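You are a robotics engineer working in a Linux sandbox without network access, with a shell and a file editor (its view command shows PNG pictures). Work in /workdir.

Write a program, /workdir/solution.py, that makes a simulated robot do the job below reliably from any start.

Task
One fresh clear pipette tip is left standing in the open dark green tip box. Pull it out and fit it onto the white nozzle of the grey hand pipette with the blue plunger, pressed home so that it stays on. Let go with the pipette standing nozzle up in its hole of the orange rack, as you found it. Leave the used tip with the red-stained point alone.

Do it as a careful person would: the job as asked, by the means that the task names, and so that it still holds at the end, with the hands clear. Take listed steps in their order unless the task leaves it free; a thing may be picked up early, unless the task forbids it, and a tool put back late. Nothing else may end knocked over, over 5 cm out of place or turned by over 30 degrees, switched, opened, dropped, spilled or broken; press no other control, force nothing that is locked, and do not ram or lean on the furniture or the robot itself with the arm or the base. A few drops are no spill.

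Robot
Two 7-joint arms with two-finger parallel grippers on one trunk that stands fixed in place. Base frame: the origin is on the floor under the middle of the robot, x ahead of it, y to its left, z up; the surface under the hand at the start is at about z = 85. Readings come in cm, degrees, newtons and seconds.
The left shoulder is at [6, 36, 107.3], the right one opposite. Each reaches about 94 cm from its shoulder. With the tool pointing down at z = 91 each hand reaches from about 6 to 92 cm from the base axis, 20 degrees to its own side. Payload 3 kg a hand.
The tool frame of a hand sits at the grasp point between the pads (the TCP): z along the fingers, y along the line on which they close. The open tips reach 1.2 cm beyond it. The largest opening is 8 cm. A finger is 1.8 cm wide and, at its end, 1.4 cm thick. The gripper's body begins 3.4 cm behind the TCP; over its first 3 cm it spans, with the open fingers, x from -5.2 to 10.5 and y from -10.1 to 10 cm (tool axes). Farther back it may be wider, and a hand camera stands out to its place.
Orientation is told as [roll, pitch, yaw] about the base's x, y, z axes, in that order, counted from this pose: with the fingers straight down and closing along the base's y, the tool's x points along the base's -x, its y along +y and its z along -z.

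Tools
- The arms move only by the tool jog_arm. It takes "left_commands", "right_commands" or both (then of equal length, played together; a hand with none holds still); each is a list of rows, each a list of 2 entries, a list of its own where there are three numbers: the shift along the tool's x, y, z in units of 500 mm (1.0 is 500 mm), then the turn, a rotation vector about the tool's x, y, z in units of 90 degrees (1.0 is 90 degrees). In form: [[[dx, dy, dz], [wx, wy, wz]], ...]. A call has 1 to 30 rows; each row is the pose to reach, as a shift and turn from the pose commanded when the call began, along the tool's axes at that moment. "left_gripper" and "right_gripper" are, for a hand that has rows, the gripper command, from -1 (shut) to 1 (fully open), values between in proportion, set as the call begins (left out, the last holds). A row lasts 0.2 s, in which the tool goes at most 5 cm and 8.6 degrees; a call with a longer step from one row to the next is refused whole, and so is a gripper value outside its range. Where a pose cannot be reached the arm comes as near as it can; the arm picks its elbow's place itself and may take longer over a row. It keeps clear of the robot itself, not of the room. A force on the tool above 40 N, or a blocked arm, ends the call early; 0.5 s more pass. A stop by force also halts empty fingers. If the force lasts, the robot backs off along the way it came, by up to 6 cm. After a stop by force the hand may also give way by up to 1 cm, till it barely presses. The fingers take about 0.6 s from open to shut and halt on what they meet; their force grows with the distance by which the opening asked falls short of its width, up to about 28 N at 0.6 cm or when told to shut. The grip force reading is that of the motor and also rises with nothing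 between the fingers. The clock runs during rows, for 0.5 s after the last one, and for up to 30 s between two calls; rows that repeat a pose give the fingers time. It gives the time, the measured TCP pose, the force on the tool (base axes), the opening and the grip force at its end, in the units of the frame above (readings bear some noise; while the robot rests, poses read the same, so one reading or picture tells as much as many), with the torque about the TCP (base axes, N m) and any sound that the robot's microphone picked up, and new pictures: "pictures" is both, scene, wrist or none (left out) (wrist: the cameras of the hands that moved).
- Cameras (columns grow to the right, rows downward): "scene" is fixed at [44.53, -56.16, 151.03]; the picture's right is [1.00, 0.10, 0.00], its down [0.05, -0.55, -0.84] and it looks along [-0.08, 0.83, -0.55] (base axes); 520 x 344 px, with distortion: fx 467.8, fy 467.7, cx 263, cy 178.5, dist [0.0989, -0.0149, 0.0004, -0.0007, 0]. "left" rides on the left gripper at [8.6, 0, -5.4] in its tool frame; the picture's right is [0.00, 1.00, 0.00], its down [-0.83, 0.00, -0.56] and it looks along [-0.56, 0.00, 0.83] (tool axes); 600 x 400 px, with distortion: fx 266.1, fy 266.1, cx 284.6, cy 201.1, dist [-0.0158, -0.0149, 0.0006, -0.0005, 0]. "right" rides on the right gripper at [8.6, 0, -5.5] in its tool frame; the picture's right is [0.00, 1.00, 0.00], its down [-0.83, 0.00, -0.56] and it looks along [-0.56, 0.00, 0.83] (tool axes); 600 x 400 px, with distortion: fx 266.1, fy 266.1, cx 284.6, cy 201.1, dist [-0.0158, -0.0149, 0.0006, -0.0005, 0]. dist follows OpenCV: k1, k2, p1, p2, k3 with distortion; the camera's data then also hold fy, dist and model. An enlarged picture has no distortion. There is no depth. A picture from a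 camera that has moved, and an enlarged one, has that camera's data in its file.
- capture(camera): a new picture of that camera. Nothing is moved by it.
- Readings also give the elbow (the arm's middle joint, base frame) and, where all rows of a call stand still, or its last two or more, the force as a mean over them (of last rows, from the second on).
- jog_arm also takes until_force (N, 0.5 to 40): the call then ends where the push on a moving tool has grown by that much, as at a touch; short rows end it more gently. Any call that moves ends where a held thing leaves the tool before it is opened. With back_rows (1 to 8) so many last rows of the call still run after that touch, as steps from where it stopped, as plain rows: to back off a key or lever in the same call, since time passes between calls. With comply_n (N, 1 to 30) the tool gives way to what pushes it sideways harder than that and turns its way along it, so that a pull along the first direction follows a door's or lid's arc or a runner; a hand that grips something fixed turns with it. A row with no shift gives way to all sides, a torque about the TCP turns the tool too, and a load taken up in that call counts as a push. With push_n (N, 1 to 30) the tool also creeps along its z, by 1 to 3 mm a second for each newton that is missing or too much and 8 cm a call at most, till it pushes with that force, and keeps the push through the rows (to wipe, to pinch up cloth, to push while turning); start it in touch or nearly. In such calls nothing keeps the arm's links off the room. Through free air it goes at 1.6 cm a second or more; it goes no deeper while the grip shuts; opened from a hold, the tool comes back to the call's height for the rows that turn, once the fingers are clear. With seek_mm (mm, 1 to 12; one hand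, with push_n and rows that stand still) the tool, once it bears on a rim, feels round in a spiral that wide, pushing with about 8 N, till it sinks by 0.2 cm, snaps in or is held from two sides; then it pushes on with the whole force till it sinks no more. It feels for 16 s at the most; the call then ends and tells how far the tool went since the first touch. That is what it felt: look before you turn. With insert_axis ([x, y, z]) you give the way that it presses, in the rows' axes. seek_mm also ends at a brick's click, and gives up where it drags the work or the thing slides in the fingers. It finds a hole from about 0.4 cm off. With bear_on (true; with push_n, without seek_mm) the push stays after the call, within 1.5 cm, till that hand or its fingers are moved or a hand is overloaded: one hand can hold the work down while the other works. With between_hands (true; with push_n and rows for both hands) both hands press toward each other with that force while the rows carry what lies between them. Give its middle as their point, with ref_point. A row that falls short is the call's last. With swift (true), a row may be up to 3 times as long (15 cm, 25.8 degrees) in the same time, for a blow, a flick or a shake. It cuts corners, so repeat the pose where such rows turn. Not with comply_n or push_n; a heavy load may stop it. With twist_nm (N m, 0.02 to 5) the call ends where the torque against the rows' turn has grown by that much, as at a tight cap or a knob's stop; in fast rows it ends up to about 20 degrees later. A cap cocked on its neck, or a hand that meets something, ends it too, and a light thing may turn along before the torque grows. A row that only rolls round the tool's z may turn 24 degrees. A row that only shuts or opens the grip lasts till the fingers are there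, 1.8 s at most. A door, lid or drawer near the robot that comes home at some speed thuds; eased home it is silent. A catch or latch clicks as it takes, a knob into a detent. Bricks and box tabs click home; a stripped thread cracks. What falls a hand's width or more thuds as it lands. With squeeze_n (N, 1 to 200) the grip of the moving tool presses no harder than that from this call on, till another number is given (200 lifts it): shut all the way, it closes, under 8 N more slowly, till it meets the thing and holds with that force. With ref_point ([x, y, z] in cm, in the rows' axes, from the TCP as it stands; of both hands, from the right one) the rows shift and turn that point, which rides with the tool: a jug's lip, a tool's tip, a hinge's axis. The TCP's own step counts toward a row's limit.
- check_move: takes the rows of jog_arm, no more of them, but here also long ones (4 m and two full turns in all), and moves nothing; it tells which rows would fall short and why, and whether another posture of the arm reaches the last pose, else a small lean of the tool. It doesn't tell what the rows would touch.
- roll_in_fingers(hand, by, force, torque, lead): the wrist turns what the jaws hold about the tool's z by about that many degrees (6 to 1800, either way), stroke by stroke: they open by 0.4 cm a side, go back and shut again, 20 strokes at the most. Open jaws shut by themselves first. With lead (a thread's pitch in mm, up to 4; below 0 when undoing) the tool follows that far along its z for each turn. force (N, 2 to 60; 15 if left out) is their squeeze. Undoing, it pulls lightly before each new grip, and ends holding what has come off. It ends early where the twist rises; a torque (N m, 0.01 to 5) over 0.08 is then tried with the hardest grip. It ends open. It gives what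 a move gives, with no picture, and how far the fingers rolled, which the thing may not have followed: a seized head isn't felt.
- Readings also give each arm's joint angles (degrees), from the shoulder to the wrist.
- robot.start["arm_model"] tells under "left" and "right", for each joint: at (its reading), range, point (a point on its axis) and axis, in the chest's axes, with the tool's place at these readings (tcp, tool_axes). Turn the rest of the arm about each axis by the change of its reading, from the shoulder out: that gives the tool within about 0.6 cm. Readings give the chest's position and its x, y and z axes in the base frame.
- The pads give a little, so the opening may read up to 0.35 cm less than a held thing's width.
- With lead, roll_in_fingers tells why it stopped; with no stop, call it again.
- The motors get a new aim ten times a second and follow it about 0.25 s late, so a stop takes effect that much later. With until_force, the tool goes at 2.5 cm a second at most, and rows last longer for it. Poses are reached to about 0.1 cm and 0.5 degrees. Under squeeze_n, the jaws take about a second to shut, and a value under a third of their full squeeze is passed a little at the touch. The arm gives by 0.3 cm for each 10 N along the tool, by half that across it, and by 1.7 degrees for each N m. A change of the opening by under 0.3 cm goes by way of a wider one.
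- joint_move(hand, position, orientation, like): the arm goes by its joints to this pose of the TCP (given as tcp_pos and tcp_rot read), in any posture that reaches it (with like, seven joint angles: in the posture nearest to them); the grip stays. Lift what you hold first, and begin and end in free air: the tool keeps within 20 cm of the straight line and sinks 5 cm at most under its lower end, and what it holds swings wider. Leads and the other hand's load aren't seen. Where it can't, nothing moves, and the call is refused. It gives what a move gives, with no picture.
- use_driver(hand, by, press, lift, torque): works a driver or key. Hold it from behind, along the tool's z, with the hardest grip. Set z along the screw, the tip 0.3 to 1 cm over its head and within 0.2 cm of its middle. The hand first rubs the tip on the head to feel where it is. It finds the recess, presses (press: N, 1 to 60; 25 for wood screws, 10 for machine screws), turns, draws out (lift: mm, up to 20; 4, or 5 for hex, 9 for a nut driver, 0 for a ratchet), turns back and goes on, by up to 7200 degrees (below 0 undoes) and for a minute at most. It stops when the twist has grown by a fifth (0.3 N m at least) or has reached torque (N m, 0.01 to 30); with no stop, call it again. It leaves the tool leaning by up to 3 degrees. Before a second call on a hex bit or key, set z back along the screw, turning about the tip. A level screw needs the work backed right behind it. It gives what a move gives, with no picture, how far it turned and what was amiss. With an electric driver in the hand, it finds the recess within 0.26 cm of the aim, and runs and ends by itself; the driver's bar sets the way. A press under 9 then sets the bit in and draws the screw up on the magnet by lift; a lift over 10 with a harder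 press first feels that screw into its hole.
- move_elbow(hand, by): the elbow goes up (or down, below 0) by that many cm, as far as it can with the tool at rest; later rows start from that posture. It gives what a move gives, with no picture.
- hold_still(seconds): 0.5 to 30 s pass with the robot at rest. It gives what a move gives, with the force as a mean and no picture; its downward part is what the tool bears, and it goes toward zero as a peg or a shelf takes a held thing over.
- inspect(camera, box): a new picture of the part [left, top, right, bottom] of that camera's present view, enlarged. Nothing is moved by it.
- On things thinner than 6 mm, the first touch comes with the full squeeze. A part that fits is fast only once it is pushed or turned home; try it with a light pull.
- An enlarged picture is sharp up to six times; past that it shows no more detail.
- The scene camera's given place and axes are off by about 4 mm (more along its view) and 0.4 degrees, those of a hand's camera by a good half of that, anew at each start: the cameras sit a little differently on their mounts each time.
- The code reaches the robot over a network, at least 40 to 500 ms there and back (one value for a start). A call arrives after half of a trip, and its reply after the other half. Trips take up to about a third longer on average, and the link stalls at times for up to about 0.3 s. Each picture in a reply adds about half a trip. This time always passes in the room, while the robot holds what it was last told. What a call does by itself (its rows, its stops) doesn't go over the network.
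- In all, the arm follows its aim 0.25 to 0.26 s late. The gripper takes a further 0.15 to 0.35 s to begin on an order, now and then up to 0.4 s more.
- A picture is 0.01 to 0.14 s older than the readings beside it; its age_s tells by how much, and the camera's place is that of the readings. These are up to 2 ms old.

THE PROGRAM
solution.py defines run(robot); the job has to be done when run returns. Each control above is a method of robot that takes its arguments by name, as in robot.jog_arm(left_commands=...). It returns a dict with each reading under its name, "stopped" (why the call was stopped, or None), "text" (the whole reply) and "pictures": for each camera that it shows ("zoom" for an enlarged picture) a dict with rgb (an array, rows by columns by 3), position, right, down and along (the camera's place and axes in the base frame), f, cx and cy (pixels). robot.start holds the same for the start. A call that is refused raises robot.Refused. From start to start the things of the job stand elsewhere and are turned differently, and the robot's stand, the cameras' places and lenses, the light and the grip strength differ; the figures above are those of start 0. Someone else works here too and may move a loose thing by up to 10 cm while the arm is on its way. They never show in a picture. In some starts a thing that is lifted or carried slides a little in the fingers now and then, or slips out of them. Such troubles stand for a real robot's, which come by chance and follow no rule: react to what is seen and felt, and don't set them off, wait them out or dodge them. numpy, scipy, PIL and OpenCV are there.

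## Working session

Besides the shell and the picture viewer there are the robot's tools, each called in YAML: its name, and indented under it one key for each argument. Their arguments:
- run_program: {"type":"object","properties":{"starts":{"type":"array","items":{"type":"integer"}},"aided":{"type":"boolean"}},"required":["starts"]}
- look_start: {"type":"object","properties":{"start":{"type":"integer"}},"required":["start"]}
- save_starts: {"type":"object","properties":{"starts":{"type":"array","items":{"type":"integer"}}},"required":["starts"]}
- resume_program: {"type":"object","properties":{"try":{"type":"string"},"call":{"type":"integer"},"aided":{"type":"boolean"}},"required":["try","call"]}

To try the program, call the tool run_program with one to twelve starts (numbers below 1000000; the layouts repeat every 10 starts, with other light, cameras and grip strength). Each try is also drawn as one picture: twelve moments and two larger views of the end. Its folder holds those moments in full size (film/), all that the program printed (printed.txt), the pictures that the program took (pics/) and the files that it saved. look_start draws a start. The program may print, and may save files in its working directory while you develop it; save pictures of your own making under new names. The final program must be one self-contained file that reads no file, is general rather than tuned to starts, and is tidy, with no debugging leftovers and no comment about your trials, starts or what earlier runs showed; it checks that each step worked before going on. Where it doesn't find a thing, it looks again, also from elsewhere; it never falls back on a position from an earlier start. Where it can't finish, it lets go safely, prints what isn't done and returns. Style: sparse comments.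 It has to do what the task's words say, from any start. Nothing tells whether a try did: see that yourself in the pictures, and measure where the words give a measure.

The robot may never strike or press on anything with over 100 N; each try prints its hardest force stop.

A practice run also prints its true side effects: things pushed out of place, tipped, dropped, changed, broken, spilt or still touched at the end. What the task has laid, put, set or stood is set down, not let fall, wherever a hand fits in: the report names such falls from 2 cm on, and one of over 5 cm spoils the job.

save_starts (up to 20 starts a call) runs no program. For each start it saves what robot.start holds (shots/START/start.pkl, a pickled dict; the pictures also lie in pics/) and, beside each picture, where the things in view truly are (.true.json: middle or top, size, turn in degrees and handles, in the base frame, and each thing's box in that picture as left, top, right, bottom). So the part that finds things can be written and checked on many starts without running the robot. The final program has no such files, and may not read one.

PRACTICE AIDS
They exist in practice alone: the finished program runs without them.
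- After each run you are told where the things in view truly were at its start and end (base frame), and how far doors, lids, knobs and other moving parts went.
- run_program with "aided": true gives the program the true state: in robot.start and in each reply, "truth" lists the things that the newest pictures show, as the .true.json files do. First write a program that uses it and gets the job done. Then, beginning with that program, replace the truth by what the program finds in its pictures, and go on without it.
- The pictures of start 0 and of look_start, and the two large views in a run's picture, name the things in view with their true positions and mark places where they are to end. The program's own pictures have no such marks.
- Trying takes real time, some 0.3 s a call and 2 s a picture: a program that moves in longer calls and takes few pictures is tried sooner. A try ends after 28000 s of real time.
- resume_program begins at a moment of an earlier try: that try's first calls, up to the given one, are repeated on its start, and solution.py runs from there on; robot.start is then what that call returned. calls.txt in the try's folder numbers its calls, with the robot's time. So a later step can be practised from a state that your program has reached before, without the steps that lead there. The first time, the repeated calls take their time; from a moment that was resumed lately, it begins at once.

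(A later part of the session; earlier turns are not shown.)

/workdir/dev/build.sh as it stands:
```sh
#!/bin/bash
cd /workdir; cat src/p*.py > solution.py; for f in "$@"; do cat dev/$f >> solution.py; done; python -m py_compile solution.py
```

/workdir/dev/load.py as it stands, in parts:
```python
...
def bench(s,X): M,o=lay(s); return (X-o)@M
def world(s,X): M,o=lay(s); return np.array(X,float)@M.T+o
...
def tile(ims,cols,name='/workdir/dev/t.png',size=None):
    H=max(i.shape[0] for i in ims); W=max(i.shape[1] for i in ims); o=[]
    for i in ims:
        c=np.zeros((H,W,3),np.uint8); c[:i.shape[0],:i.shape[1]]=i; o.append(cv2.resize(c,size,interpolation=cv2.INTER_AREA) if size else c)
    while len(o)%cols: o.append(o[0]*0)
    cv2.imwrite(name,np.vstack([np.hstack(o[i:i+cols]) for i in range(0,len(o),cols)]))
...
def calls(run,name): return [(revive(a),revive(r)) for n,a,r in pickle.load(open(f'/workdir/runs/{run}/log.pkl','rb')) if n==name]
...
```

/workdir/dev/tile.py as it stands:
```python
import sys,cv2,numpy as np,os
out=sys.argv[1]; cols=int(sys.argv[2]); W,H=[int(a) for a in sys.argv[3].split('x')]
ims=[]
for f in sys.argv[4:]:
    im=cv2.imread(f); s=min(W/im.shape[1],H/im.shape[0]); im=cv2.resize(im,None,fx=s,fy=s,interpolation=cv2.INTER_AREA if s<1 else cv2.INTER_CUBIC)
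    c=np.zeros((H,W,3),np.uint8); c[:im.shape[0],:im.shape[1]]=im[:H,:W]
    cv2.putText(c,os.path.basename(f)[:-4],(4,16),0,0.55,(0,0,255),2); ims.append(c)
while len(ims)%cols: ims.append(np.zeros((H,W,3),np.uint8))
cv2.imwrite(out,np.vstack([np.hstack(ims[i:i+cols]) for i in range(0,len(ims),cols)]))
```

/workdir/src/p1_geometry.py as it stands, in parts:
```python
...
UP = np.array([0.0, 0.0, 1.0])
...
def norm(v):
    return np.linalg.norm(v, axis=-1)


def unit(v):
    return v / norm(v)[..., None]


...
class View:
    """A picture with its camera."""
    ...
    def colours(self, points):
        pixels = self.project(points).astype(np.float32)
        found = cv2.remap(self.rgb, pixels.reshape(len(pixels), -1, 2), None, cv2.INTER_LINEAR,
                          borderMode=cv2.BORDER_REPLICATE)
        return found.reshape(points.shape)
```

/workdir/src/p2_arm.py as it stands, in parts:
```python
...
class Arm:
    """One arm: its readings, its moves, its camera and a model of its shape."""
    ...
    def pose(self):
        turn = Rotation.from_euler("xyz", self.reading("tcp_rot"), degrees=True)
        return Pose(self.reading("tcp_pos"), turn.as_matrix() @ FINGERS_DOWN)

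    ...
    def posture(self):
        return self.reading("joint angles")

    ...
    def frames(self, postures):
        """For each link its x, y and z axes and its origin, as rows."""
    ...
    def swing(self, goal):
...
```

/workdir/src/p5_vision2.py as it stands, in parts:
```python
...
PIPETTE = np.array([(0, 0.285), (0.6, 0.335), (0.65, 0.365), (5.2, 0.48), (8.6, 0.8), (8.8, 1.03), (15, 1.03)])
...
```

```bash
cd /workdir; grep -v truth runs/012_start1/notes.txt | tail -22 | cut -c1-200; echo; sed -n '/^5[0-9] /,$p' runs/012_start5/notes.txt | cut -c1-170
```

```text
46 61.4 joint right [32.43, -31.69, 131.38] F [0.5, -0.1, 0.0] w 7.99 [12, -61, -3, 136, 0, 85, -7] off 0 
* roomtravel (None right [ 12.7 -60.9  -2.8 135.9   0.1  84.7  -7. ] left) -> None 0.5s
* room__init__ (None (115186, 3) 84.90) -> None 0.7s
47 75.1 joint right [43.67, -20.12, 132.42] F [-0.5, 0.8, -0.3] w 7.99 [14, -38, 4, 124, 10, 73, -29] off 1 
48 77.7 joint right [54.59, 0.71, 121.84] F [0.1, 0.1, -0.3] w 7.99 [16, -4, 15, 109, 26, 56, -57] off 2 
49 79.4 joint right [62.47, 13.16, 108.48] F [0.4, -0.8, -0.7] w 7.99 [15, 27, 25, 92, 39, 43, -82] off 0 
* roomtravel (None right [ 14.41  26.88  25.64  92.59  38.8   42.79 -81.45] left) -> None 0.5s
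* fit_deck (view [64.43 28.45 93.81]) -> P[64.46 28.5  94.07]az90 0.0s
* find_mouth (view P[64.46 28.5  94.07]az90) -> [62.07 23.27 95.67] 0.0s
52 82.6 jog_a right [62.36, 13.21, 108.37] F [-0.5, 1.1, 0.3] w 3.5 [15, 27, 25, 93, 39, 43, -82]  
53 83.8 joint right [62.05, 23.18, 106.47] F [-1.6, -0.1, 0.0] w 3.5 [14, 42, 38, 83, 56, 32, -99] off 0 
54 85.7 jog_a right [61.98, 23.5, 99.54] F [0.1, 0.8, 0.4] w 3.5 [14, 49, 39, 83, 58, 29, -106]  
55 87.1 jog_a right [62.08, 23.07, 97.39] F [-0.8, -0.2, -0.5] w 3.5 [13, 51, 40, 83, 59, 28, -109]  
56 89.0 jog_a right [62.16, 23.28, 95.87] F [0.9, 0.5, 0.3] w 3.5 [14, 53, 40, 82, 59, 28, -110]  
57 90.8 jog_a right [62.17, 23.28, 95.86] F [0.6, 0.0, 0.5] w 0.89 [14, 53, 40, 82, 59, 28, -110]  
58 92.4 jog_a right [62.08, 23.22, 97.86] F [0.2, 0.0, 0.4] w 0.89 [13, 50, 40, 83, 58, 28, -108]  
59 94.9 jog_a right [62.15, 23.48, 106.63] F [0.3, -0.4, 0.0] w 0.89 [14, 43, 39, 82, 55, 32, -98]  
60 97.6 joint right [68.83, 13.67, 127.03] F [0.6, 1.1, 0.4] w 0.88 [5, 28, 38, 80, 59, 34, -78] off 1 
61 99.8 joint right [71.6, 2.58, 128.77] F [-0.6, 0.4, -0.4] w 0.88 [-5, 21, 34, 83, 64, 48, -54] off 1 
62 102.0 joint right [71.99, -8.69, 131.3] F [0.6, 0.2, -0.4] w 0.88 [-15, 15, 30, 87, 69, 62, -30] off 2 
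63 103.8 joint right [59.31, -4.29, 120.44] F [0.5, -0.4, 0.1] w 0.88 [-15, 13, 28, 107, 82, 88, 9] off 0 
! roomtravel (None right [-14.97  11.16  27.13 127.17  94.38 113.82  47.58] left) Trouble('a call for the right arm was refused: it found no way there; nothing moved')

50 80.6 joint right [88.53, -27.66, 108.44] F [-0.3, 0.1, -0.2] w 8.02 [-6, 38, 11, 74, 36, 39, -66] off 1 
* roomtravel (None right [ -4.86  38.35  10.28  73.91  37.23  38.99 -66.07] left) -> None 0.5s
   truth [('hand ', [66.8, -26.6, 96.7], 0), ('fresh', [95.6, -20.6, 91.2], 180)]
* fit_deck (view [101.12 -18.72  93.76]) -> P[101.16 -18.59  93.85]az45 0.0s
* find_mouth (view P[101.16 -18.59  93.85]az45) -> [ 95.78 -20.6   95.45] 0.0s
53 83.2 jog_a right [88.52, -27.69, 108.32] F [0.2, -0.1, 0.5] w 3.53 [-6, 38, 11, 74, 36, 39, -66]  
54 84.9 joint right [95.76, -20.73, 106.33] F [0.4, -1.3, 0.0] w 3.53 [-4, 59, 24, 50, 46, 29, -78] off 2 
55 86.9 jog_a right [95.71, -20.72, 99.41] F [-0.6, 0.3, 0.5] w 3.53 [-6, 65, 28, 51, 48, 25, -85]  
56 88.4 jog_a right [95.91, -20.53, 97.33] F [1.2, 0.3, -0.7] w 3.53 [-5, 68, 28, 48, 48, 26, -86]  
57 90.3 jog_a right [95.73, -20.51, 95.44] F [0.1, -0.6, -0.1] w 3.53 [-5, 69, 29, 48, 48, 24, -88]  
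58 92.2 jog_a right [95.73, -20.51, 95.44] F [-0.7, 0.6, -0.2] w 0.87 [-5, 69, 29, 48, 48, 24, -88]  
59 94.1 jog_a right [95.69, -20.58, 97.42] F [-0.5, 0.5, -0.1] w 0.87 [-6, 67, 28, 50, 48, 24, -87]  
60 96.6 jog_a right [95.77, -20.55, 106.46] F [0.4, 0.8, 0.7] w 0.87 [-5, 60, 25, 50, 45, 28, -78]  
61 98.6 joint right [94.77, -33.31, 127.28] F [-0.8, -0.8, 0.3] w 0.87 [-13, 46, 25, 49, 45, 31, -72] off 3 
62 100.3 joint right [88.58, -37.44, 128.84] F [-0.4, -0.9, -0.5] w 0.87 [-24, 33, 25, 67, 63, 44, -41] off 0 
63 101.9 joint right [80.87, -40.87, 130.78] F [0.6, 0.2, -0.2] w 0.87 [-36, 19, 27, 85, 81, 57, -11] off 1 
64 103.5 joint right [73.99, -33.78, 121.49] F [-1.0, -0.1, 0.3] w 0.87 [-38, 18, 27, 102, 92, 80, 18] off 2 
65 108.5 joint right [65.5, -30.61, 118.03] F [-0.6, 1.3, 0.1] w 0.87 [107, -33, -114, 118, 88, 85, 46] off 144 
* roomtravel (None right [-36.57  17.25  22.57 117.99 102.94 103.32  47.78] left) -> None 0.7s
66 110.8 joint left [40.69, 18.25, 134.16] F [-0.1, 0.4, -0.2] w 7.97 [21, -38, 3, 120, 5, 79, -20] off 0 
67 112.5 joint left [48.19, 3.21, 131.55] F [0.3, 0.1, 0.0] w 7.97 [18, -15, 14, 105, 16, 72, -40] off 1 
68 114.9 joint left [58.09, -7.85, 129.18] F [0.5, 0.3, 0.3] w 7.97 [11, 9, 25, 86, 28, 63, -68] off 1 
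69 116.5 joint left [63.69, -16.25, 117.24] F [0.3, 1.1, 0.1] w 7.97 [12, 34, 31, 74, 37, 58, -85] off 2 
70 118.9 joint left [67.98, -20.91, 102.81] F [0.8, 0.3, 0.5] w 7.97 [12, 58, 37, 61, 46, 53, -101] off 2 
* roomtravel (None left [ 11.54  59.4   39.46  61.13  43.87  52.63 -99.92] right) -> None 0.7s
   truth [('hand ', [66.8, -26.6, 96.7], 0), ('fresh', [65.5, -30.8, 122.2], 1)]
72 121.3 jog_a left [67.75, -22.01, 95.91] F [0.3, -0.8, 0.3] w 5.99 [15, 66, 37, 58, 45, 52, -104]  
   truth [('hand ', [66.8, -26.6, 96.7], 0), ('fresh', [65.5, -30.8, 122.2], 0)]
* fit_pipette ((view view) [ 66.54 -26.76 105.75]) -> ([ 66.99 -26.05 105.75] 1.9120276) 0.2s
74 123.0 jog_a left [68.16, -21.1, 95.47] F [-0.7, -0.7, 0.6] w 5.99 [14, 66, 37, 59, 46, 52, -105]  
75 125.0 jog_a left [67.07, -25.9, 95.55] F [-0.5, 0.0, -0.5] w 5.99 [21, 71, 36, 48, 43, 52, -100]  
76 126.2 jog_a left [67.12, -25.9, 95.55] F [-0.4, -0.7, 0.1] w 5.99 [21, 71, 37, 48, 43, 52, -101]  
77 127.3 jog_a left [67.01, -25.77, 95.59] F [-0.1, 0.7, 0.0] w 5.99 [20, 71, 36, 48, 43, 52, -100]  
78 129.6 jog_a left [67.01, -25.77, 95.58] F [0.2, 0.5, -0.2] w 2.0 [20, 71, 36, 48, 43, 52, -100]  
79 130.9 jog_a left [66.99, -25.77, 96.06] F [0.0, -0.2, -0.2] w 2.0 [20, 70, 36, 49, 43, 52, -100]  
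80 132.8 jog_a right [67.11, -25.95, 110.18] F [0.1, 0.7, 0.0] w 0.87 [118, -43, -120, 116, 85, 79, 38]  
81 134.7 jog_a right [66.87, -26.05, 107.92] F [-0.1, 0.6, 0.1] w 0.87 [119, -45, -122, 116, 84, 79, 36]  
82 136.0 jog_a right [66.97, -26.04, 108.01] F [0.0, -0.7, 0.2] w 0.87 [119, -46, -122, 116, 84, 79, 36]  
83 137.3 jog_a right [66.97, -26.06, 107.89] F [-0.4, 0.4, -0.6] w 0.87 [119, -46, -122, 116, 84, 79, 36]  
   truth [('hand ', [66.8, -26.6, 97.2], 0), ('fresh', [66.9, -26.2, 112.1], 0)]
* fit_nozzle ((view) [ 66.97 -26.05 106.23] (0.40 0.40 0.40)) -> ([ 66.84 -26.58 106.57] 2.8067014) 0.2s
87 140.1 jog_a right [66.79, -26.52, 107.43] F [0.1, 0.4, -0.1] w 0.87 [119, -46, -122, 115, 83, 80, 36]  
88 141.4 jog_a right [66.83, -26.61, 107.32] F [-0.8, 0.5, -0.1] w 0.87 [119, -46, -122, 115, 83, 80, 36]  
89 142.7 jog_a right [66.92, -26.58, 107.42] F [-0.9, 0.2, -0.6] w 0.87 [119, -46, -122, 115, 83, 80, 36]  
   truth [('hand ', [66.8, -26.6, 97.2], 0), ('fresh', [66.9, -26.7, 111.7], 0)]
* fit_nozzle ((view) [ 66.84 -26.58 106.57] (0.08 0.08 0.08)) -> ([ 66.82 -26.69 106.64] 2.7983224) 0.2s
93 145.7 jog_a right [66.86, -26.67, 106.92] F [0.5, 0.0, 0.2] w 0.87 [119, -47, -123, 115, 82, 80, 36]  
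94 147.2 jog_a right [66.78, -26.71, 106.99] F [-0.4, 0.4, 1.2] w 0.87 [119, -47, -122, 115, 82, 80, 36]  
95 148.8 jog_a right [66.82, -26.66, 106.87] F [-0.1, 0.1, 0.8] w 0.87 [119, -47, -122, 116, 83, 79, 36]  
96 150.5 jog_a right [66.87, -26.67, 106.78] F [-0.6, -0.7, 0.1] w 0.87 [119, -47, -122, 116, 83, 79, 35]  
97 152.2 jog_a right [66.83, -26.53, 106.7] F [0.3, 0.2, 0.0] w 0.87 [119, -47, -122, 116, 83, 79, 35]  
98 153.9 jog_a right [66.81, -26.52, 106.5] F [0.0, 0.2, 0.9] w 0.87 [119, -47, -123, 116, 83, 80, 35]  
99 155.7 jog_a right [66.84, -26.52, 106.42] F [-0.5, 0.5, 2.1] w 0.87 [120, -47, -123, 116, 83, 80, 35]  
100 157.4 jog_a right [66.82, -26.54, 106.24] F [-0.3, -1.2, 3.2] w 0.87 [120, -47, -123, 115, 83, 80, 35]  
101 159.1 jog_a right [66.85, -26.53, 106.16] F [0.2, -1.2, 5.7] w 0.87 [120, -47, -124, 115, 83, 80, 35]  
102 160.8 jog_a right [66.86, -26.54, 106.06] F [-0.7, -0.8, 6.1] w 0.87 [120, -47, -124, 115, 83, 80, 35]  
103 162.5 jog_a right [66.87, -26.51, 105.86] F [-0.7, -0.7, 4.1] w 0.87 [120, -47, -124, 115, 83, 80, 35]   heard: snap
104 164.2 jog_a right [66.83, -26.55, 105.75] F [-0.4, -1.3, 6.1] w 0.87 [120, -48, -124, 115, 82, 80, 35]  
105 166.0 jog_a right [66.85, -26.53, 105.7] F [-0.5, -1.6, 7.5] w 0.87 [120, -48, -124, 115, 82, 80, 34]  
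106 167.7 jog_a right [66.86, -26.5, 105.62] F [-1.4, -1.4, 11.0] w 0.87 [120, -48, -124, 115, 82, 80, 34]  
107 169.4 jog_a right [66.83, -26.51, 105.65] F [-0.4, -1.5, 9.6] w 0.87 [120, -48, -124, 115, 82, 80, 34]  
108 171.1 jog_a right [66.85, -26.5, 105.68] F [0.4, -1.0, 8.5] w 0.87 [120, -48, -124, 115, 82, 80, 34]  
109 172.8 jog_a right [66.86, -26.5, 105.73] F [0.1, -0.4, 5.8] w 0.87 [120, -48, -124, 115, 82, 79, 35]  
110 174.6 jog_a right [66.78, -26.55, 105.74] F [0.9, -0.8, 5.1] w 0.87 [120, -48, -124, 115, 82, 79, 35]  
111 176.3 jog_a right [66.81, -26.54, 105.79] F [0.9, -0.9, 3.2] w 0.87 [120, -48, -124, 115, 82, 79, 35]  
112 178.0 jog_a right [66.82, -26.55, 105.86] F [0.5, -0.5, -1.2] w 0.87 [120, -48, -123, 115, 82, 79, 35]  
113 180.1 jog_a right [66.83, -26.55, 105.85] F [-0.1, -0.1, -0.3] w 5.03 [120, -48, -123, 115, 82, 79, 35]  
114 181.6 jog_a right [66.37, -28.46, 105.79] F [-0.3, -0.6, 0.0] w 5.03 [118, -47, -125, 115, 81, 82, 36]  
   truth [('hand ', [66.8, -26.6, 97.2], 1), ('fresh', [66.8, -26.7, 110.1], 0)]
117 185.4 jog_a right [65.52, -30.69, 118.12] F [-0.3, -0.7, 0.0] w 5.03 [107, -33, -114, 118, 88, 85, 46]  
118 187.3 jog_a left [66.95, -25.75, 95.6] F [0.0, 0.3, 0.1] w 2.0 [20, 70, 37, 49, 43, 51, -101]  
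119 189.5 jog_a left [66.95, -25.75, 95.59] F [-0.4, -0.1, 0.1] w 6.01 [20, 70, 37, 49, 43, 51, -101]  
120 191.2 jog_a left [68.21, -21.19, 95.5] F [-0.2, -0.1, 0.7] w 6.01 [13, 66, 38, 59, 45, 51, -106]  
121 193.5 jog_a left [67.97, -20.99, 102.77] F [0.1, 0.0, -0.9] w 6.01 [12, 60, 38, 60, 45, 54, -100]  
   truth [('hand ', [66.7, -26.5, 96.7], 0), ('fresh', [66.7, -26.4, 109.6], 0)]
```

```bash
cd /workdir; cat > dev/x1.py <<'EOF'
def run(robot):
    st=dict(robot.start); st.setdefault('arm_model',{'right':{'point':[[6,-36,0]]},'left':{'point':[[6,36,0]]}})
    global camera_correction
    camera_correction=lambda *a:np.zeros(3)
    st['pictures']={'right':robot.capture(camera='right')['pictures']['right']}
    a=Arm(robot,'right',st); goal=np.array([-14.97,11.16,27.13,127.17,94.38,113.82,47.58]); q0=a.posture
    p,R=a.pose; rows=[]
    for k in np.linspace(.1,1,10):
        T=a.frames(q0+(goal-q0)*k)[6]; rows.append([((T[3]-p)@R/50).tolist(),(Rotation.from_matrix(R.T@T[:3].T).as_rotvec(degrees=True)/90).tolist()])
    r=robot.check_move(right_commands=rows); print({k:v for k,v in r.items() if k!='pictures'})
    for k in(.5,.7,.8,.9,1,1.1):
        try: a.swing(q0+(goal-q0)*k); print(k,a.posture.round(),(q0+(goal-q0)*k).round())
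        except Trouble as t: print(k,t)
    print(a.readings['text'][-300:])
EOF
bash dev/build.sh x1.py
```

```text
(no output)
```

resume_program:
  try: "012_start1"
  call: 63

```text
start 1: the program ran to its end; ended at 111 s after 8 calls; force stops 0; side effects: tip box tip6 is still touched; picture: runs/013_start1/film.png
truly, at the start (base frame, cm): hand pipette middle [46.0, -1.6, 96.7], turned -90.0 degrees; glass vial middle [67.0, -22.9, 94.3], turned -101.0 degrees; glass vial middle [67.0, -14.8, 94.3], turned -86.0 degrees; glass vial middle [67.0, -24.5, 94.3], turned -64.0 degrees; glass vial middle [67.0, -26.1, 94.3], turned -77.0 degrees; glass vial middle [67.0, -11.6, 94.3], turned -110.0 degrees; vial rack middle [70.1, -18.5, 93.0], turned -90.0 degrees; sample pot cap middle [61.9, -34.6, 90.1], turned -90.0 degrees; glass bottle middle [71.4, -32.7, 92.1], turned -86.0 degrees; used pipette tip middle [56.7, -25.7, 85.3], turned -160.0 degrees; sample pot middle [61.9, -34.6, 87.7], turned -90.0 degrees; tube rack middle [46.0, -10.0, 87.7], turned -90.0 degrees; fresh pipette tip middle [62.2, 23.0, 91.2], turned -90.0 degrees
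truly, at the end (base frame, cm): hand pipette middle [46.0, -1.6, 96.7], turned -90.0 degrees; fresh pipette tip middle [47.1, -6.1, 122.4], turned -59.0 degrees; tube rack middle [46.0, -10.0, 87.7], turned -90.0 degrees; vial rack middle [70.1, -18.5, 93.0], turned -90.0 degrees; used pipette tip middle [56.7, -25.7, 85.3], turned -160.0 degrees; sample pot cap middle [61.9, -34.6, 90.1], turned -90.0 degrees; sample pot middle [61.9, -34.6, 87.7], turned -90.0 degrees
truly, parts that move: tip box lid turns from 0 (shut) to 115 (open) degrees: 110 at the start, 110 to 110.1 on the way, 110.1 at the end; shaker table slides from -3 (shut) to 3 (open) mm: 0 at the start, 0 to 0 on the way, 0 at the end; shaker dial turns from 0 (shut) to 140 (open) degrees: 0 at the start, 0 to 0 on the way, 0 at the end
{'stopped': None, 'text': 'every row is in reach', 'every row is in reach': ''}
0.5 [-16.  12.  30. 117.  88. 100.  28.] [-15.  12.  28. 117.  88. 101.  28.]
0.7 [-17.  12.  30. 121.  90. 106.  36.] [-15.  12.  27. 121.  91. 106.  36.]
0.8 [-18.  12.  30. 123.  91. 108.  40.] [-15.  12.  27. 123.  92. 109.  40.]
0.9 [-18.  12.  30. 125.  92. 111.  44.] [-15.  11.  27. 125.  93. 111.  44.]
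1 [-14.  11.  26. 127.  94. 114.  48.] [-15.  11.  27. 127.  94. 114.  48.]
1.1 [-15.  11.  27. 129.  95. 116.  52.] [-15.  11.  27. 129.  96. 116.  51.]

right_ft_torque: [0.01, -0.03, -0.01]
right_gripper_width: 0.89
right_finger_force: 22.0
right_joint angles: [-14.8, 11.0, 26.8, 129.0, 95.4, 116.4, 51.5]
right_elbow: [19.94, -35.83, 136.95]
chest position: [0.02, -0.0, 107.29]
chest axes: [[1.0, 0.0, -0.0001], [0.0, 1.0, 0.0], [0.0001, 0.0, 1.0]]
```

```bash
cd /workdir; cat > dev/x1.py <<'EOF'
def run(robot):
    st=dict(robot.start); st.setdefault('arm_model',{'right':{'point':[[6,-36,0]]},'left':{'point':[[6,36,0]]}})
    global camera_correction
    camera_correction=lambda *a:np.zeros(3)
    st['pictures']={'right':robot.capture(camera='right')['pictures']['right']}
    a=Arm(robot,'right',st); goal=np.array([-14.97,11.16,27.13,127.17,94.38,113.82,47.58]); q0=a.posture
    for k in(1,0,.9,0,.8,0,.7,0,1.1,0,.1,1,.2,1,.3,1,.5,1,0):
        t=a.readings['t']
        try: a.swing(q0+(goal-q0)*k); print(k,a.posture.round(),round(a.readings['t']-t,1),a.pose.place,a.readings['text'].split('\n')[0][:150])
        except Trouble as t: print(k,'refused')
EOF
bash dev/build.sh x1.py
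```

```text
(no output)
```

resume_program:
  try: "012_start1"
  call: 63

```text
start 1: the program ran to its end; ended at 128 s after 22 calls; force stops 0; side effects: tip box tip6 is still touched; picture: runs/014_start1/film.png
truly, at the start (base frame, cm): hand pipette middle [46.0, -1.6, 96.7], turned -90.0 degrees; glass vial middle [67.0, -22.9, 94.3], turned -101.0 degrees; glass vial middle [67.0, -14.8, 94.3], turned -86.0 degrees; glass vial middle [67.0, -24.5, 94.3], turned -64.0 degrees; glass vial middle [67.0, -26.1, 94.3], turned -77.0 degrees; glass vial middle [67.0, -11.6, 94.3], turned -110.0 degrees; vial rack middle [70.1, -18.5, 93.0], turned -90.0 degrees; sample pot cap middle [61.9, -34.6, 90.1], turned -90.0 degrees; glass bottle middle [71.4, -32.7, 92.1], turned -86.0 degrees; used pipette tip middle [56.7, -25.7, 85.3], turned -160.0 degrees; sample pot middle [61.9, -34.6, 87.7], turned -90.0 degrees; tube rack middle [46.0, -10.0, 87.7], turned -90.0 degrees; fresh pipette tip middle [62.2, 23.0, 91.2], turned -90.0 degrees
truly, at the end (base frame, cm): hand pipette middle [46.0, -1.6, 96.7], turned -90.0 degrees; fresh pipette tip middle [55.4, -3.4, 123.0], turned -94.0 degrees; vial rack middle [70.1, -18.5, 93.0], turned -90.0 degrees; tube rack middle [46.0, -10.0, 87.7], turned -90.0 degrees; used pipette tip middle [56.7, -25.7, 85.3], turned -160.0 degrees; tip box lid middle [73.4, 28.1, 96.7], turned to 110.1 degrees (shut 0.0, open 115.0); sample pot cap middle [61.9, -34.6, 90.1], turned -90.0 degrees; glass bottle middle [71.4, -32.7, 92.1], turned -86.0 degrees; culture dish middle [98.5, -6.6, 100.3], turned -90.0 degrees; sample pot middle [61.9, -34.6, 87.7], turned -90.0 degrees; tip box middle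 [64.5, 28.2, 89.5], turned -90.0 degrees
truly, parts that move: tip box lid turns from 0 (shut) to 115 (open) degrees: 110.1 at the start, 110.1 to 110.1 on the way, 110.1 at the end
1 refused
0 [-15.  13.  28. 107.  82.  88.   9.] 1.9 [ 59.29  -4.31 120.37] t: 105.7
0.9 [-15.  11.  27. 125.  93. 111.  44.] 1.7 [ 48.45  -5.06 117.82] t: 107.4
0 [-11.  13.  24. 107.  83.  89.   9.] 1.6 [ 59.27  -4.26 120.39] t: 109.0
0.8 [-14.  12.  26. 123.  92. 109.  40.] 1.6 [ 49.6   -4.78 117.89] t: 110.6
0 [-14.  13.  28. 107.  82.  88.   9.] 1.6 [ 59.26  -4.26 120.41] t: 112.2
0.7 [-17.  12.  30. 121.  90. 106.  36.] 1.5 [ 50.64  -4.56 118.  ] t: 113.7
0 [-14.  13.  27. 107.  82.  88.   8.] 1.4 [ 59.22  -4.28 120.41] t: 115.1
1.1 [-18.  11.  30. 129.  95. 116.  51.] 2.9 [ 46.5   -5.79 117.78] t: 118.0
0 [-13.  13.  26. 107.  82.  88.   9.] 2.7 [ 59.26  -4.26 120.37] t: 120.7
0.1 [-13.  13.  27. 109.  84.  91.  12.] 0.9 [ 58.    -4.15 119.87] t: 121.6
1 refused
0.2 [-14.  13.  27. 111.  84.  93.  16.] 1.1 [ 56.7   -4.08 119.31] t: 122.7
1 refused
0.3 [-14.  12.  27. 113.  86.  96.  20.] 1.1 [ 55.4   -4.05 118.99] t: 123.8
1 refused
0.5 [-15.  12.  28. 117.  88. 101.  28.] 1.1 [ 52.96  -4.27 118.31] t: 124.9
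1 [-17.  11.  29. 127.  94. 114.  48.] 1.3 [ 47.48  -5.39 117.79] t: 126.2
0 [-12.  13.  25. 107.  82.  88.   9.] 1.8 [ 59.24  -4.23 120.44] t: 128.0
```

```bash
cd /workdir; cat > dev/x1.py <<'EOF'
def run(robot):
    st=dict(robot.start); st.setdefault('arm_model',{'right':{'point':[[6,-36,0]]},'left':{'point':[[6,36,0]]}})
    global camera_correction
    camera_correction=lambda *a:np.zeros(3)
    st['pictures']={'right':robot.capture(camera='right')['pictures']['right']}
    a=Arm(robot,'right',st); goal=np.array([-14.97,11.16,27.13,127.17,94.38,113.82,47.58]); q0=a.posture; Q=lambda k:q0+(goal-q0)*k
    o=''
    def test(tag,frm,to):
        nonlocal o
        while abs(a.posture-frm).max()>6: a.swing(a.posture+(frm-a.posture)*min(1,15/abs(a.posture-frm).max()))
        try: a.swing(to); o+=f'{tag}:{abs(a.posture-to).max():.0f} '
        except Trouble as t: o+=f'{tag}:REF '
    try:
        for k in(.92,.94,.96,.98,.99,1,1.01,1.03,1.06,1.1,1.15,1.2): test(k,Q(.25),Q(k))
        for j in range(7):
            for d in(-5,5): test((j,d),Q(.25),goal+d*np.eye(7)[j])
        test('rev',Q(1),Q(.2)); test('far',Q(1.7),Q(1))
    finally: print(o)
EOF
bash dev/build.sh x1.py
```

```text
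(no output)
```

resume_program:
  try: "012_start1"
  call: 63

```text
start 1: the program ran to its end; ended at 146 s after 50 calls; force stops 0; side effects: tip box tip6 is still touched; picture: runs/015_start1/film.png
truly, at the start (base frame, cm): hand pipette middle [46.0, -1.6, 96.7], turned -90.0 degrees; glass vial middle [67.0, -22.9, 94.3], turned -101.0 degrees; glass vial middle [67.0, -14.8, 94.3], turned -86.0 degrees; glass vial middle [67.0, -24.5, 94.3], turned -64.0 degrees; glass vial middle [67.0, -26.1, 94.3], turned -77.0 degrees; glass vial middle [67.0, -11.6, 94.3], turned -110.0 degrees; vial rack middle [70.1, -18.5, 93.0], turned -90.0 degrees; sample pot cap middle [61.9, -34.6, 90.1], turned -90.0 degrees; glass bottle middle [71.4, -32.7, 92.1], turned -86.0 degrees; used pipette tip middle [56.7, -25.7, 85.3], turned -160.0 degrees; sample pot middle [61.9, -34.6, 87.7], turned -90.0 degrees; tube rack middle [46.0, -10.0, 87.7], turned -90.0 degrees; fresh pipette tip middle [62.2, 23.0, 91.2], turned -90.0 degrees
truly, at the end (base frame, cm): hand pipette middle [46.0, -1.6, 96.7], turned -90.0 degrees; fresh pipette tip middle [47.6, -5.7, 122.4], turned -62.0 degrees; tube rack middle [46.0, -10.0, 87.7], turned -90.0 degrees; vial rack middle [70.1, -18.5, 93.0], turned -90.0 degrees; used pipette tip middle [56.7, -25.7, 85.3], turned -160.0 degrees; sample pot cap middle [61.9, -34.6, 90.1], turned -90.0 degrees; sample pot middle [61.9, -34.6, 87.7], turned -90.0 degrees
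truly, parts that move: tip box lid turns from 0 (shut) to 115 (open) degrees: 110.1 at the start, 110.1 to 110.1 on the way, 110.1 at the end
0.92:1 0.94:2 0.96:2 0.98:REF 0.99:REF 1:REF 1.01:REF 1.03:REF 1.06:REF 1.1:REF 1.15:REF 1.2:REF (0, -5):REF (0, 5):REF (1, -5):2 (1, 5):REF (2, -5):REF (2, 5):REF (3, -5):2 (3, 5):REF (4, -5):0 (4, 5):REF (5, -5):0 (5, 5):REF (6, -5):REF (6, 5):REF rev:4 far:1
```

save_starts:
  starts: [100,101,102,103,104,105,106,107,108,109,110,111,112,113,114,115,116,117,118,119]

```text
shots/100: start.pkl, pics/000_scene.true.json, pics/000_right.true.json, pics/000_left.true.json
shots/101: start.pkl, pics/000_scene.true.json, pics/000_right.true.json, pics/000_left.true.json
shots/102: start.pkl, pics/000_scene.true.json, pics/000_right.true.json, pics/000_left.true.json
shots/103: start.pkl, pics/000_scene.true.json, pics/000_right.true.json, pics/000_left.true.json
shots/104: start.pkl, pics/000_scene.true.json, pics/000_right.true.json, pics/000_left.true.json
shots/105: start.pkl, pics/000_scene.true.json, pics/000_right.true.json, pics/000_left.true.json
shots/106: start.pkl, pics/000_scene.true.json, pics/000_right.true.json, pics/000_left.true.json
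shots/107: start.pkl, pics/000_scene.true.json, pics/000_right.true.json, pics/000_left.true.json
shots/108: start.pkl, pics/000_scene.true.json, pics/000_right.true.json, pics/000_left.true.json
shots/109: start.pkl, pics/000_scene.true.json, pics/000_right.true.json, pics/000_left.true.json
shots/110: start.pkl, pics/000_scene.true.json, pics/000_right.true.json, pics/000_left.true.json
shots/111: start.pkl, pics/000_scene.true.json, pics/000_right.true.json, pics/000_left.true.json
shots/112: start.pkl, pics/000_scene.true.json, pics/000_right.true.json, pics/000_left.true.json
shots/113: start.pkl, pics/000_scene.true.json, pics/000_right.true.json, pics/000_left.true.json
shots/114: start.pkl, pics/000_scene.true.json, pics/000_right.true.json, pics/000_left.true.json
shots/115: start.pkl, pics/000_scene.true.json, pics/000_right.true.json, pics/000_left.true.json
shots/116: start.pkl, pics/000_scene.true.json, pics/000_right.true.json, pics/000_left.true.json
shots/117: start.pkl, pics/000_scene.true.json, pics/000_right.true.json, pics/000_left.true.json
shots/118: start.pkl, pics/000_scene.true.json, pics/000_right.true.json, pics/000_left.true.json
shots/119: start.pkl, pics/000_scene.true.json, pics/000_right.true.json, pics/000_left.true.json
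```

save_starts:
  starts: [120,121,122,123,124,125,126,127,128,129,130,131,132,133,134,135,136,137,138,139]

```text
shots/120: start.pkl, pics/000_scene.true.json, pics/000_right.true.json, pics/000_left.true.json
shots/121: start.pkl, pics/000_scene.true.json, pics/000_right.true.json, pics/000_left.true.json
shots/122: start.pkl, pics/000_scene.true.json, pics/000_right.true.json, pics/000_left.true.json
shots/123: start.pkl, pics/000_scene.true.json, pics/000_right.true.json, pics/000_left.true.json
shots/124: start.pkl, pics/000_scene.true.json, pics/000_right.true.json, pics/000_left.true.json
shots/125: start.pkl, pics/000_scene.true.json, pics/000_right.true.json, pics/000_left.true.json
shots/126: start.pkl, pics/000_scene.true.json, pics/000_right.true.json, pics/000_left.true.json
shots/127: start.pkl, pics/000_scene.true.json, pics/000_right.true.json, pics/000_left.true.json
shots/128: start.pkl, pics/000_scene.true.json, pics/000_right.true.json, pics/000_left.true.json
shots/129: start.pkl, pics/000_scene.true.json, pics/000_right.true.json, pics/000_left.true.json
shots/130: start.pkl, pics/000_scene.true.json, pics/000_right.true.json, pics/000_left.true.json
shots/131: start.pkl, pics/000_scene.true.json, pics/000_right.true.json, pics/000_left.true.json
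shots/132: start.pkl, pics/000_scene.true.json, pics/000_right.true.json, pics/000_left.true.json
shots/133: start.pkl, pics/000_scene.true.json, pics/000_right.true.json, pics/000_left.true.json
shots/134: start.pkl, pics/000_scene.true.json, pics/000_right.true.json, pics/000_left.true.json
shots/135: start.pkl, pics/000_scene.true.json, pics/000_right.true.json, pics/000_left.true.json
shots/136: start.pkl, pics/000_scene.true.json, pics/000_right.true.json, pics/000_left.true.json
shots/137: start.pkl, pics/000_scene.true.json, pics/000_right.true.json, pics/000_left.true.json
shots/138: start.pkl, pics/000_scene.true.json, pics/000_right.true.json, pics/000_left.true.json
shots/139: start.pkl, pics/000_scene.true.json, pics/000_right.true.json, pics/000_left.true.json
```

```bash
cd /workdir; cat > dev/t_pad2.py <<'EOF'
exec(open('/workdir/dev/load.py').read())
O=[];Q=[]; m0=maximise
def maximise(*a,**k):
    r=m0(*a,**k); Q.append(r[1]); return r
for f in sorted(glob.glob('/workdir/shots/*/start.pkl')):
    st=pickle.load(open(f,'rb'))
    for h in('left','right'): O.append(Arm(None,h,st).correction)
O=np.array(O); A=np.array([[0,1,0],[-.83,0,-.56],[-.56,0,.83]])
print(len(O),O.mean(0),O.std(0),(O@A.T).mean(0),(O@A.T).std(0),abs(O@A.T).max(0),np.sort(Q[1::2])[:6])
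import json
P={}
for f in glob.glob('/workdir/shots/*/pics/*.true.json'):
    s=int(f.split('/')[3]); t=json.load(open(f)); t=t if isinstance(t,list) else t.get('things',t)
    for x in t:
        if x['name'] in('fresh pipette tip','hand pipette','tip box','tube rack'): P.setdefault(x['name'],[]).append(bench(s,np.array(x['centre'])))
for k,v in P.items(): print(k,np.mean(v,0),np.ptp(v,axis=0))
EOF
python dev/t_pad2.py; ls runs/012_start5/pics | tail -24 | grep png | tr '\n' ' '; python dev/tile.py dev/t.png 3 600x400 $(ls runs/012_start5/pics/*.png | tail -14 | sed -n '2,4p;6,7p;9,10p;12p;14p')
```

```text
120 [-0.    0.01  0.02] [0.23 0.18 0.26] [ 0.01 -0.01  0.01] [0.18 0.18 0.3 ] [0.57 0.53 0.9 ] [73.   75.12 75.38 75.81 76.91 77.24]
hand pipette [46.  -1.6 96.7] [0. 0. 0.]
tube rack [ 45.97 -10.01  87.7 ] [0.07 0.01 0.  ]
fresh pipette tip [62.2 23.  91.2] [0. 0. 0.]
tip box [64.6 28.2 89.5] [0. 0. 0.]
089_left.png 092_left.png 105_right.png 106_zoom.png 107_zoom.png 111_right.png 112_zoom.png 113_zoom.png 141_right.png 142_zoom.png 149_left.png 150_zoom.png 
```

View /workdir/dev/t.png

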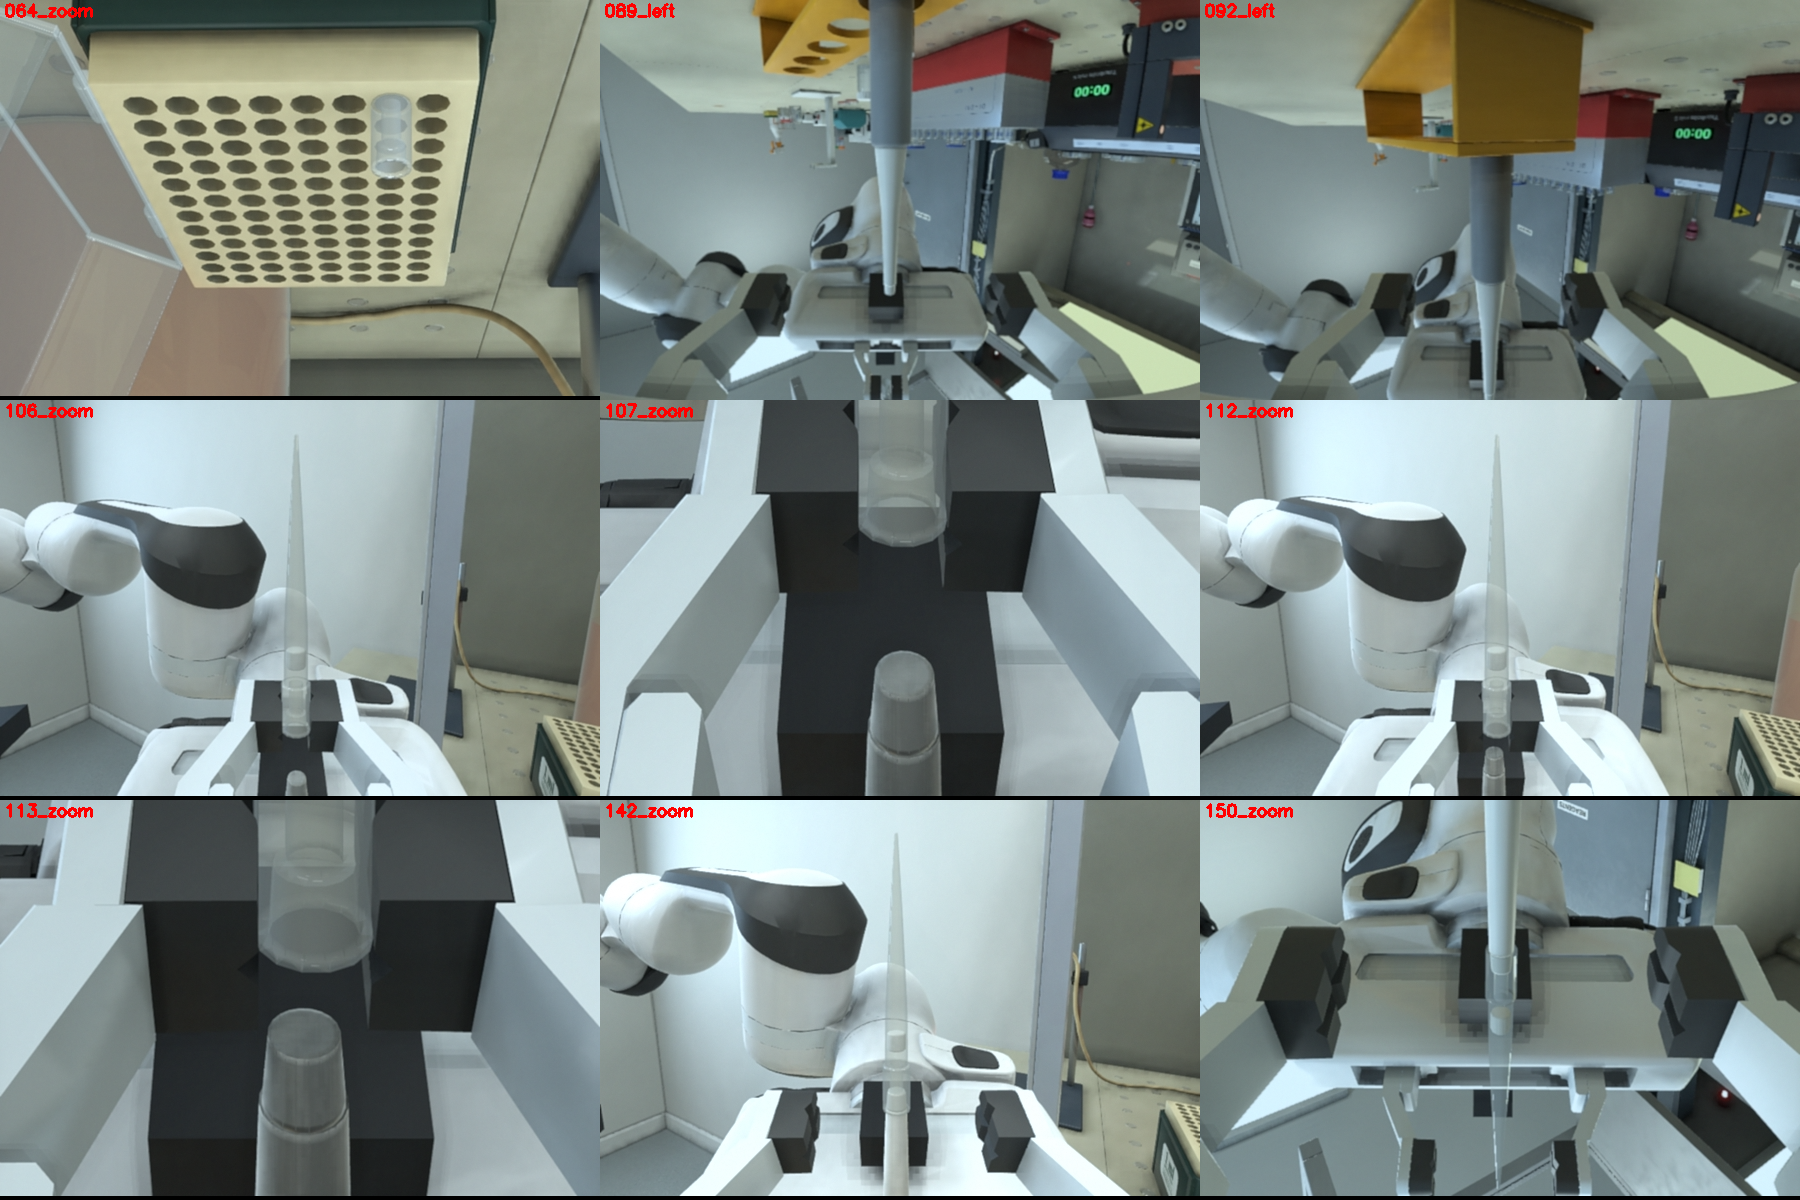

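```bash
cd /workdir; cat > dev/t_prof.py <<'EOF'
exec(open('/workdir/dev/load.py').read())
def strip(v,end,axis,a0,a1,R,res):
    side=unit(np.cross(axis,end-v.place)); a=np.arange(a0,a1,res); r=np.arange(-R,R,res)
    im=v.colours(end+a[None,:,None]*axis+r[:,None,None]*side)[:,:,::-1]; return np.ascontiguousarray(im).clip(0,255).astype(np.uint8),a,r
import json
def pic(run,n,hand):
    f=glob.glob(f'/workdir/runs/{run}/pics/{n}_*.png')[0]; j=json.load(open(f[:-4]+'.json')); j['rgb']=cv2.imread(f)[:,:,::-1]; return j
run='012_start5'; N=world(5,[46,-1.6,105.9])
(a,r),=calls(run,'fit_pipette'); ims=[]
for v in a[0]:
    im,A,R=strip(v,N,-UP,-1,16,1.6,.01); ims.append(im)
    g=norm(cv2.GaussianBlur(np.gradient(im.astype(float),axis=0),(0,0),sigmaX=10,sigmaY=2)); o=[]
    for d in(1,2,3,4,5,6,7,8,8.5,9,10,11,12,13,14):
        c=g[:,np.argmin(abs(A-d))]; e=np.interp(d,*PIPETTE.T); lo=R[np.argmax(c*(abs(R+e)<.2))]; hi=R[np.argmax(c*(abs(R-e)<.2))]; o.append(f'{d}:{(hi-lo)/2:.3f}')
    print(*o)
C=calls(run,'fit_nozzle'); v=C[1][0][0][0]; n=C[1][1][0]
im,A,R=strip(v,n,-UP,-.3,1.4,.6,.003); 
M=np.array([66.92,-26.58,107.42])+[-.04,-.14,-.16]
im2,A,R=strip(v,M,UP,-.6,2,.6,.003); ims.append(np.hstack([im,im2]))
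j=pic(run,112,'right'); w=View(j); w.place=v.place
im,A,R=strip(w,M,UP,-.6,9.6,.9,.006); ims.append(((im.astype(float)-120)*2).clip(0,255).astype(np.uint8))
tile(ims,1)
EOF
python dev/t_prof.py
```

```text
1:0.410 2:0.415 3:0.320 4:0.335 5:0.375 6:0.450 7:0.695 8:0.800 8.5:0.845 9:1.035 10:1.150 11:1.020 12:1.045 13:1.005 14:1.085
1:0.400 2:0.430 3:0.465 4:0.495 5:0.520 6:0.545 7:0.620 8:0.790 8.5:0.730 9:0.905 10:1.060 11:1.025 12:1.045 13:1.070 14:1.045
```

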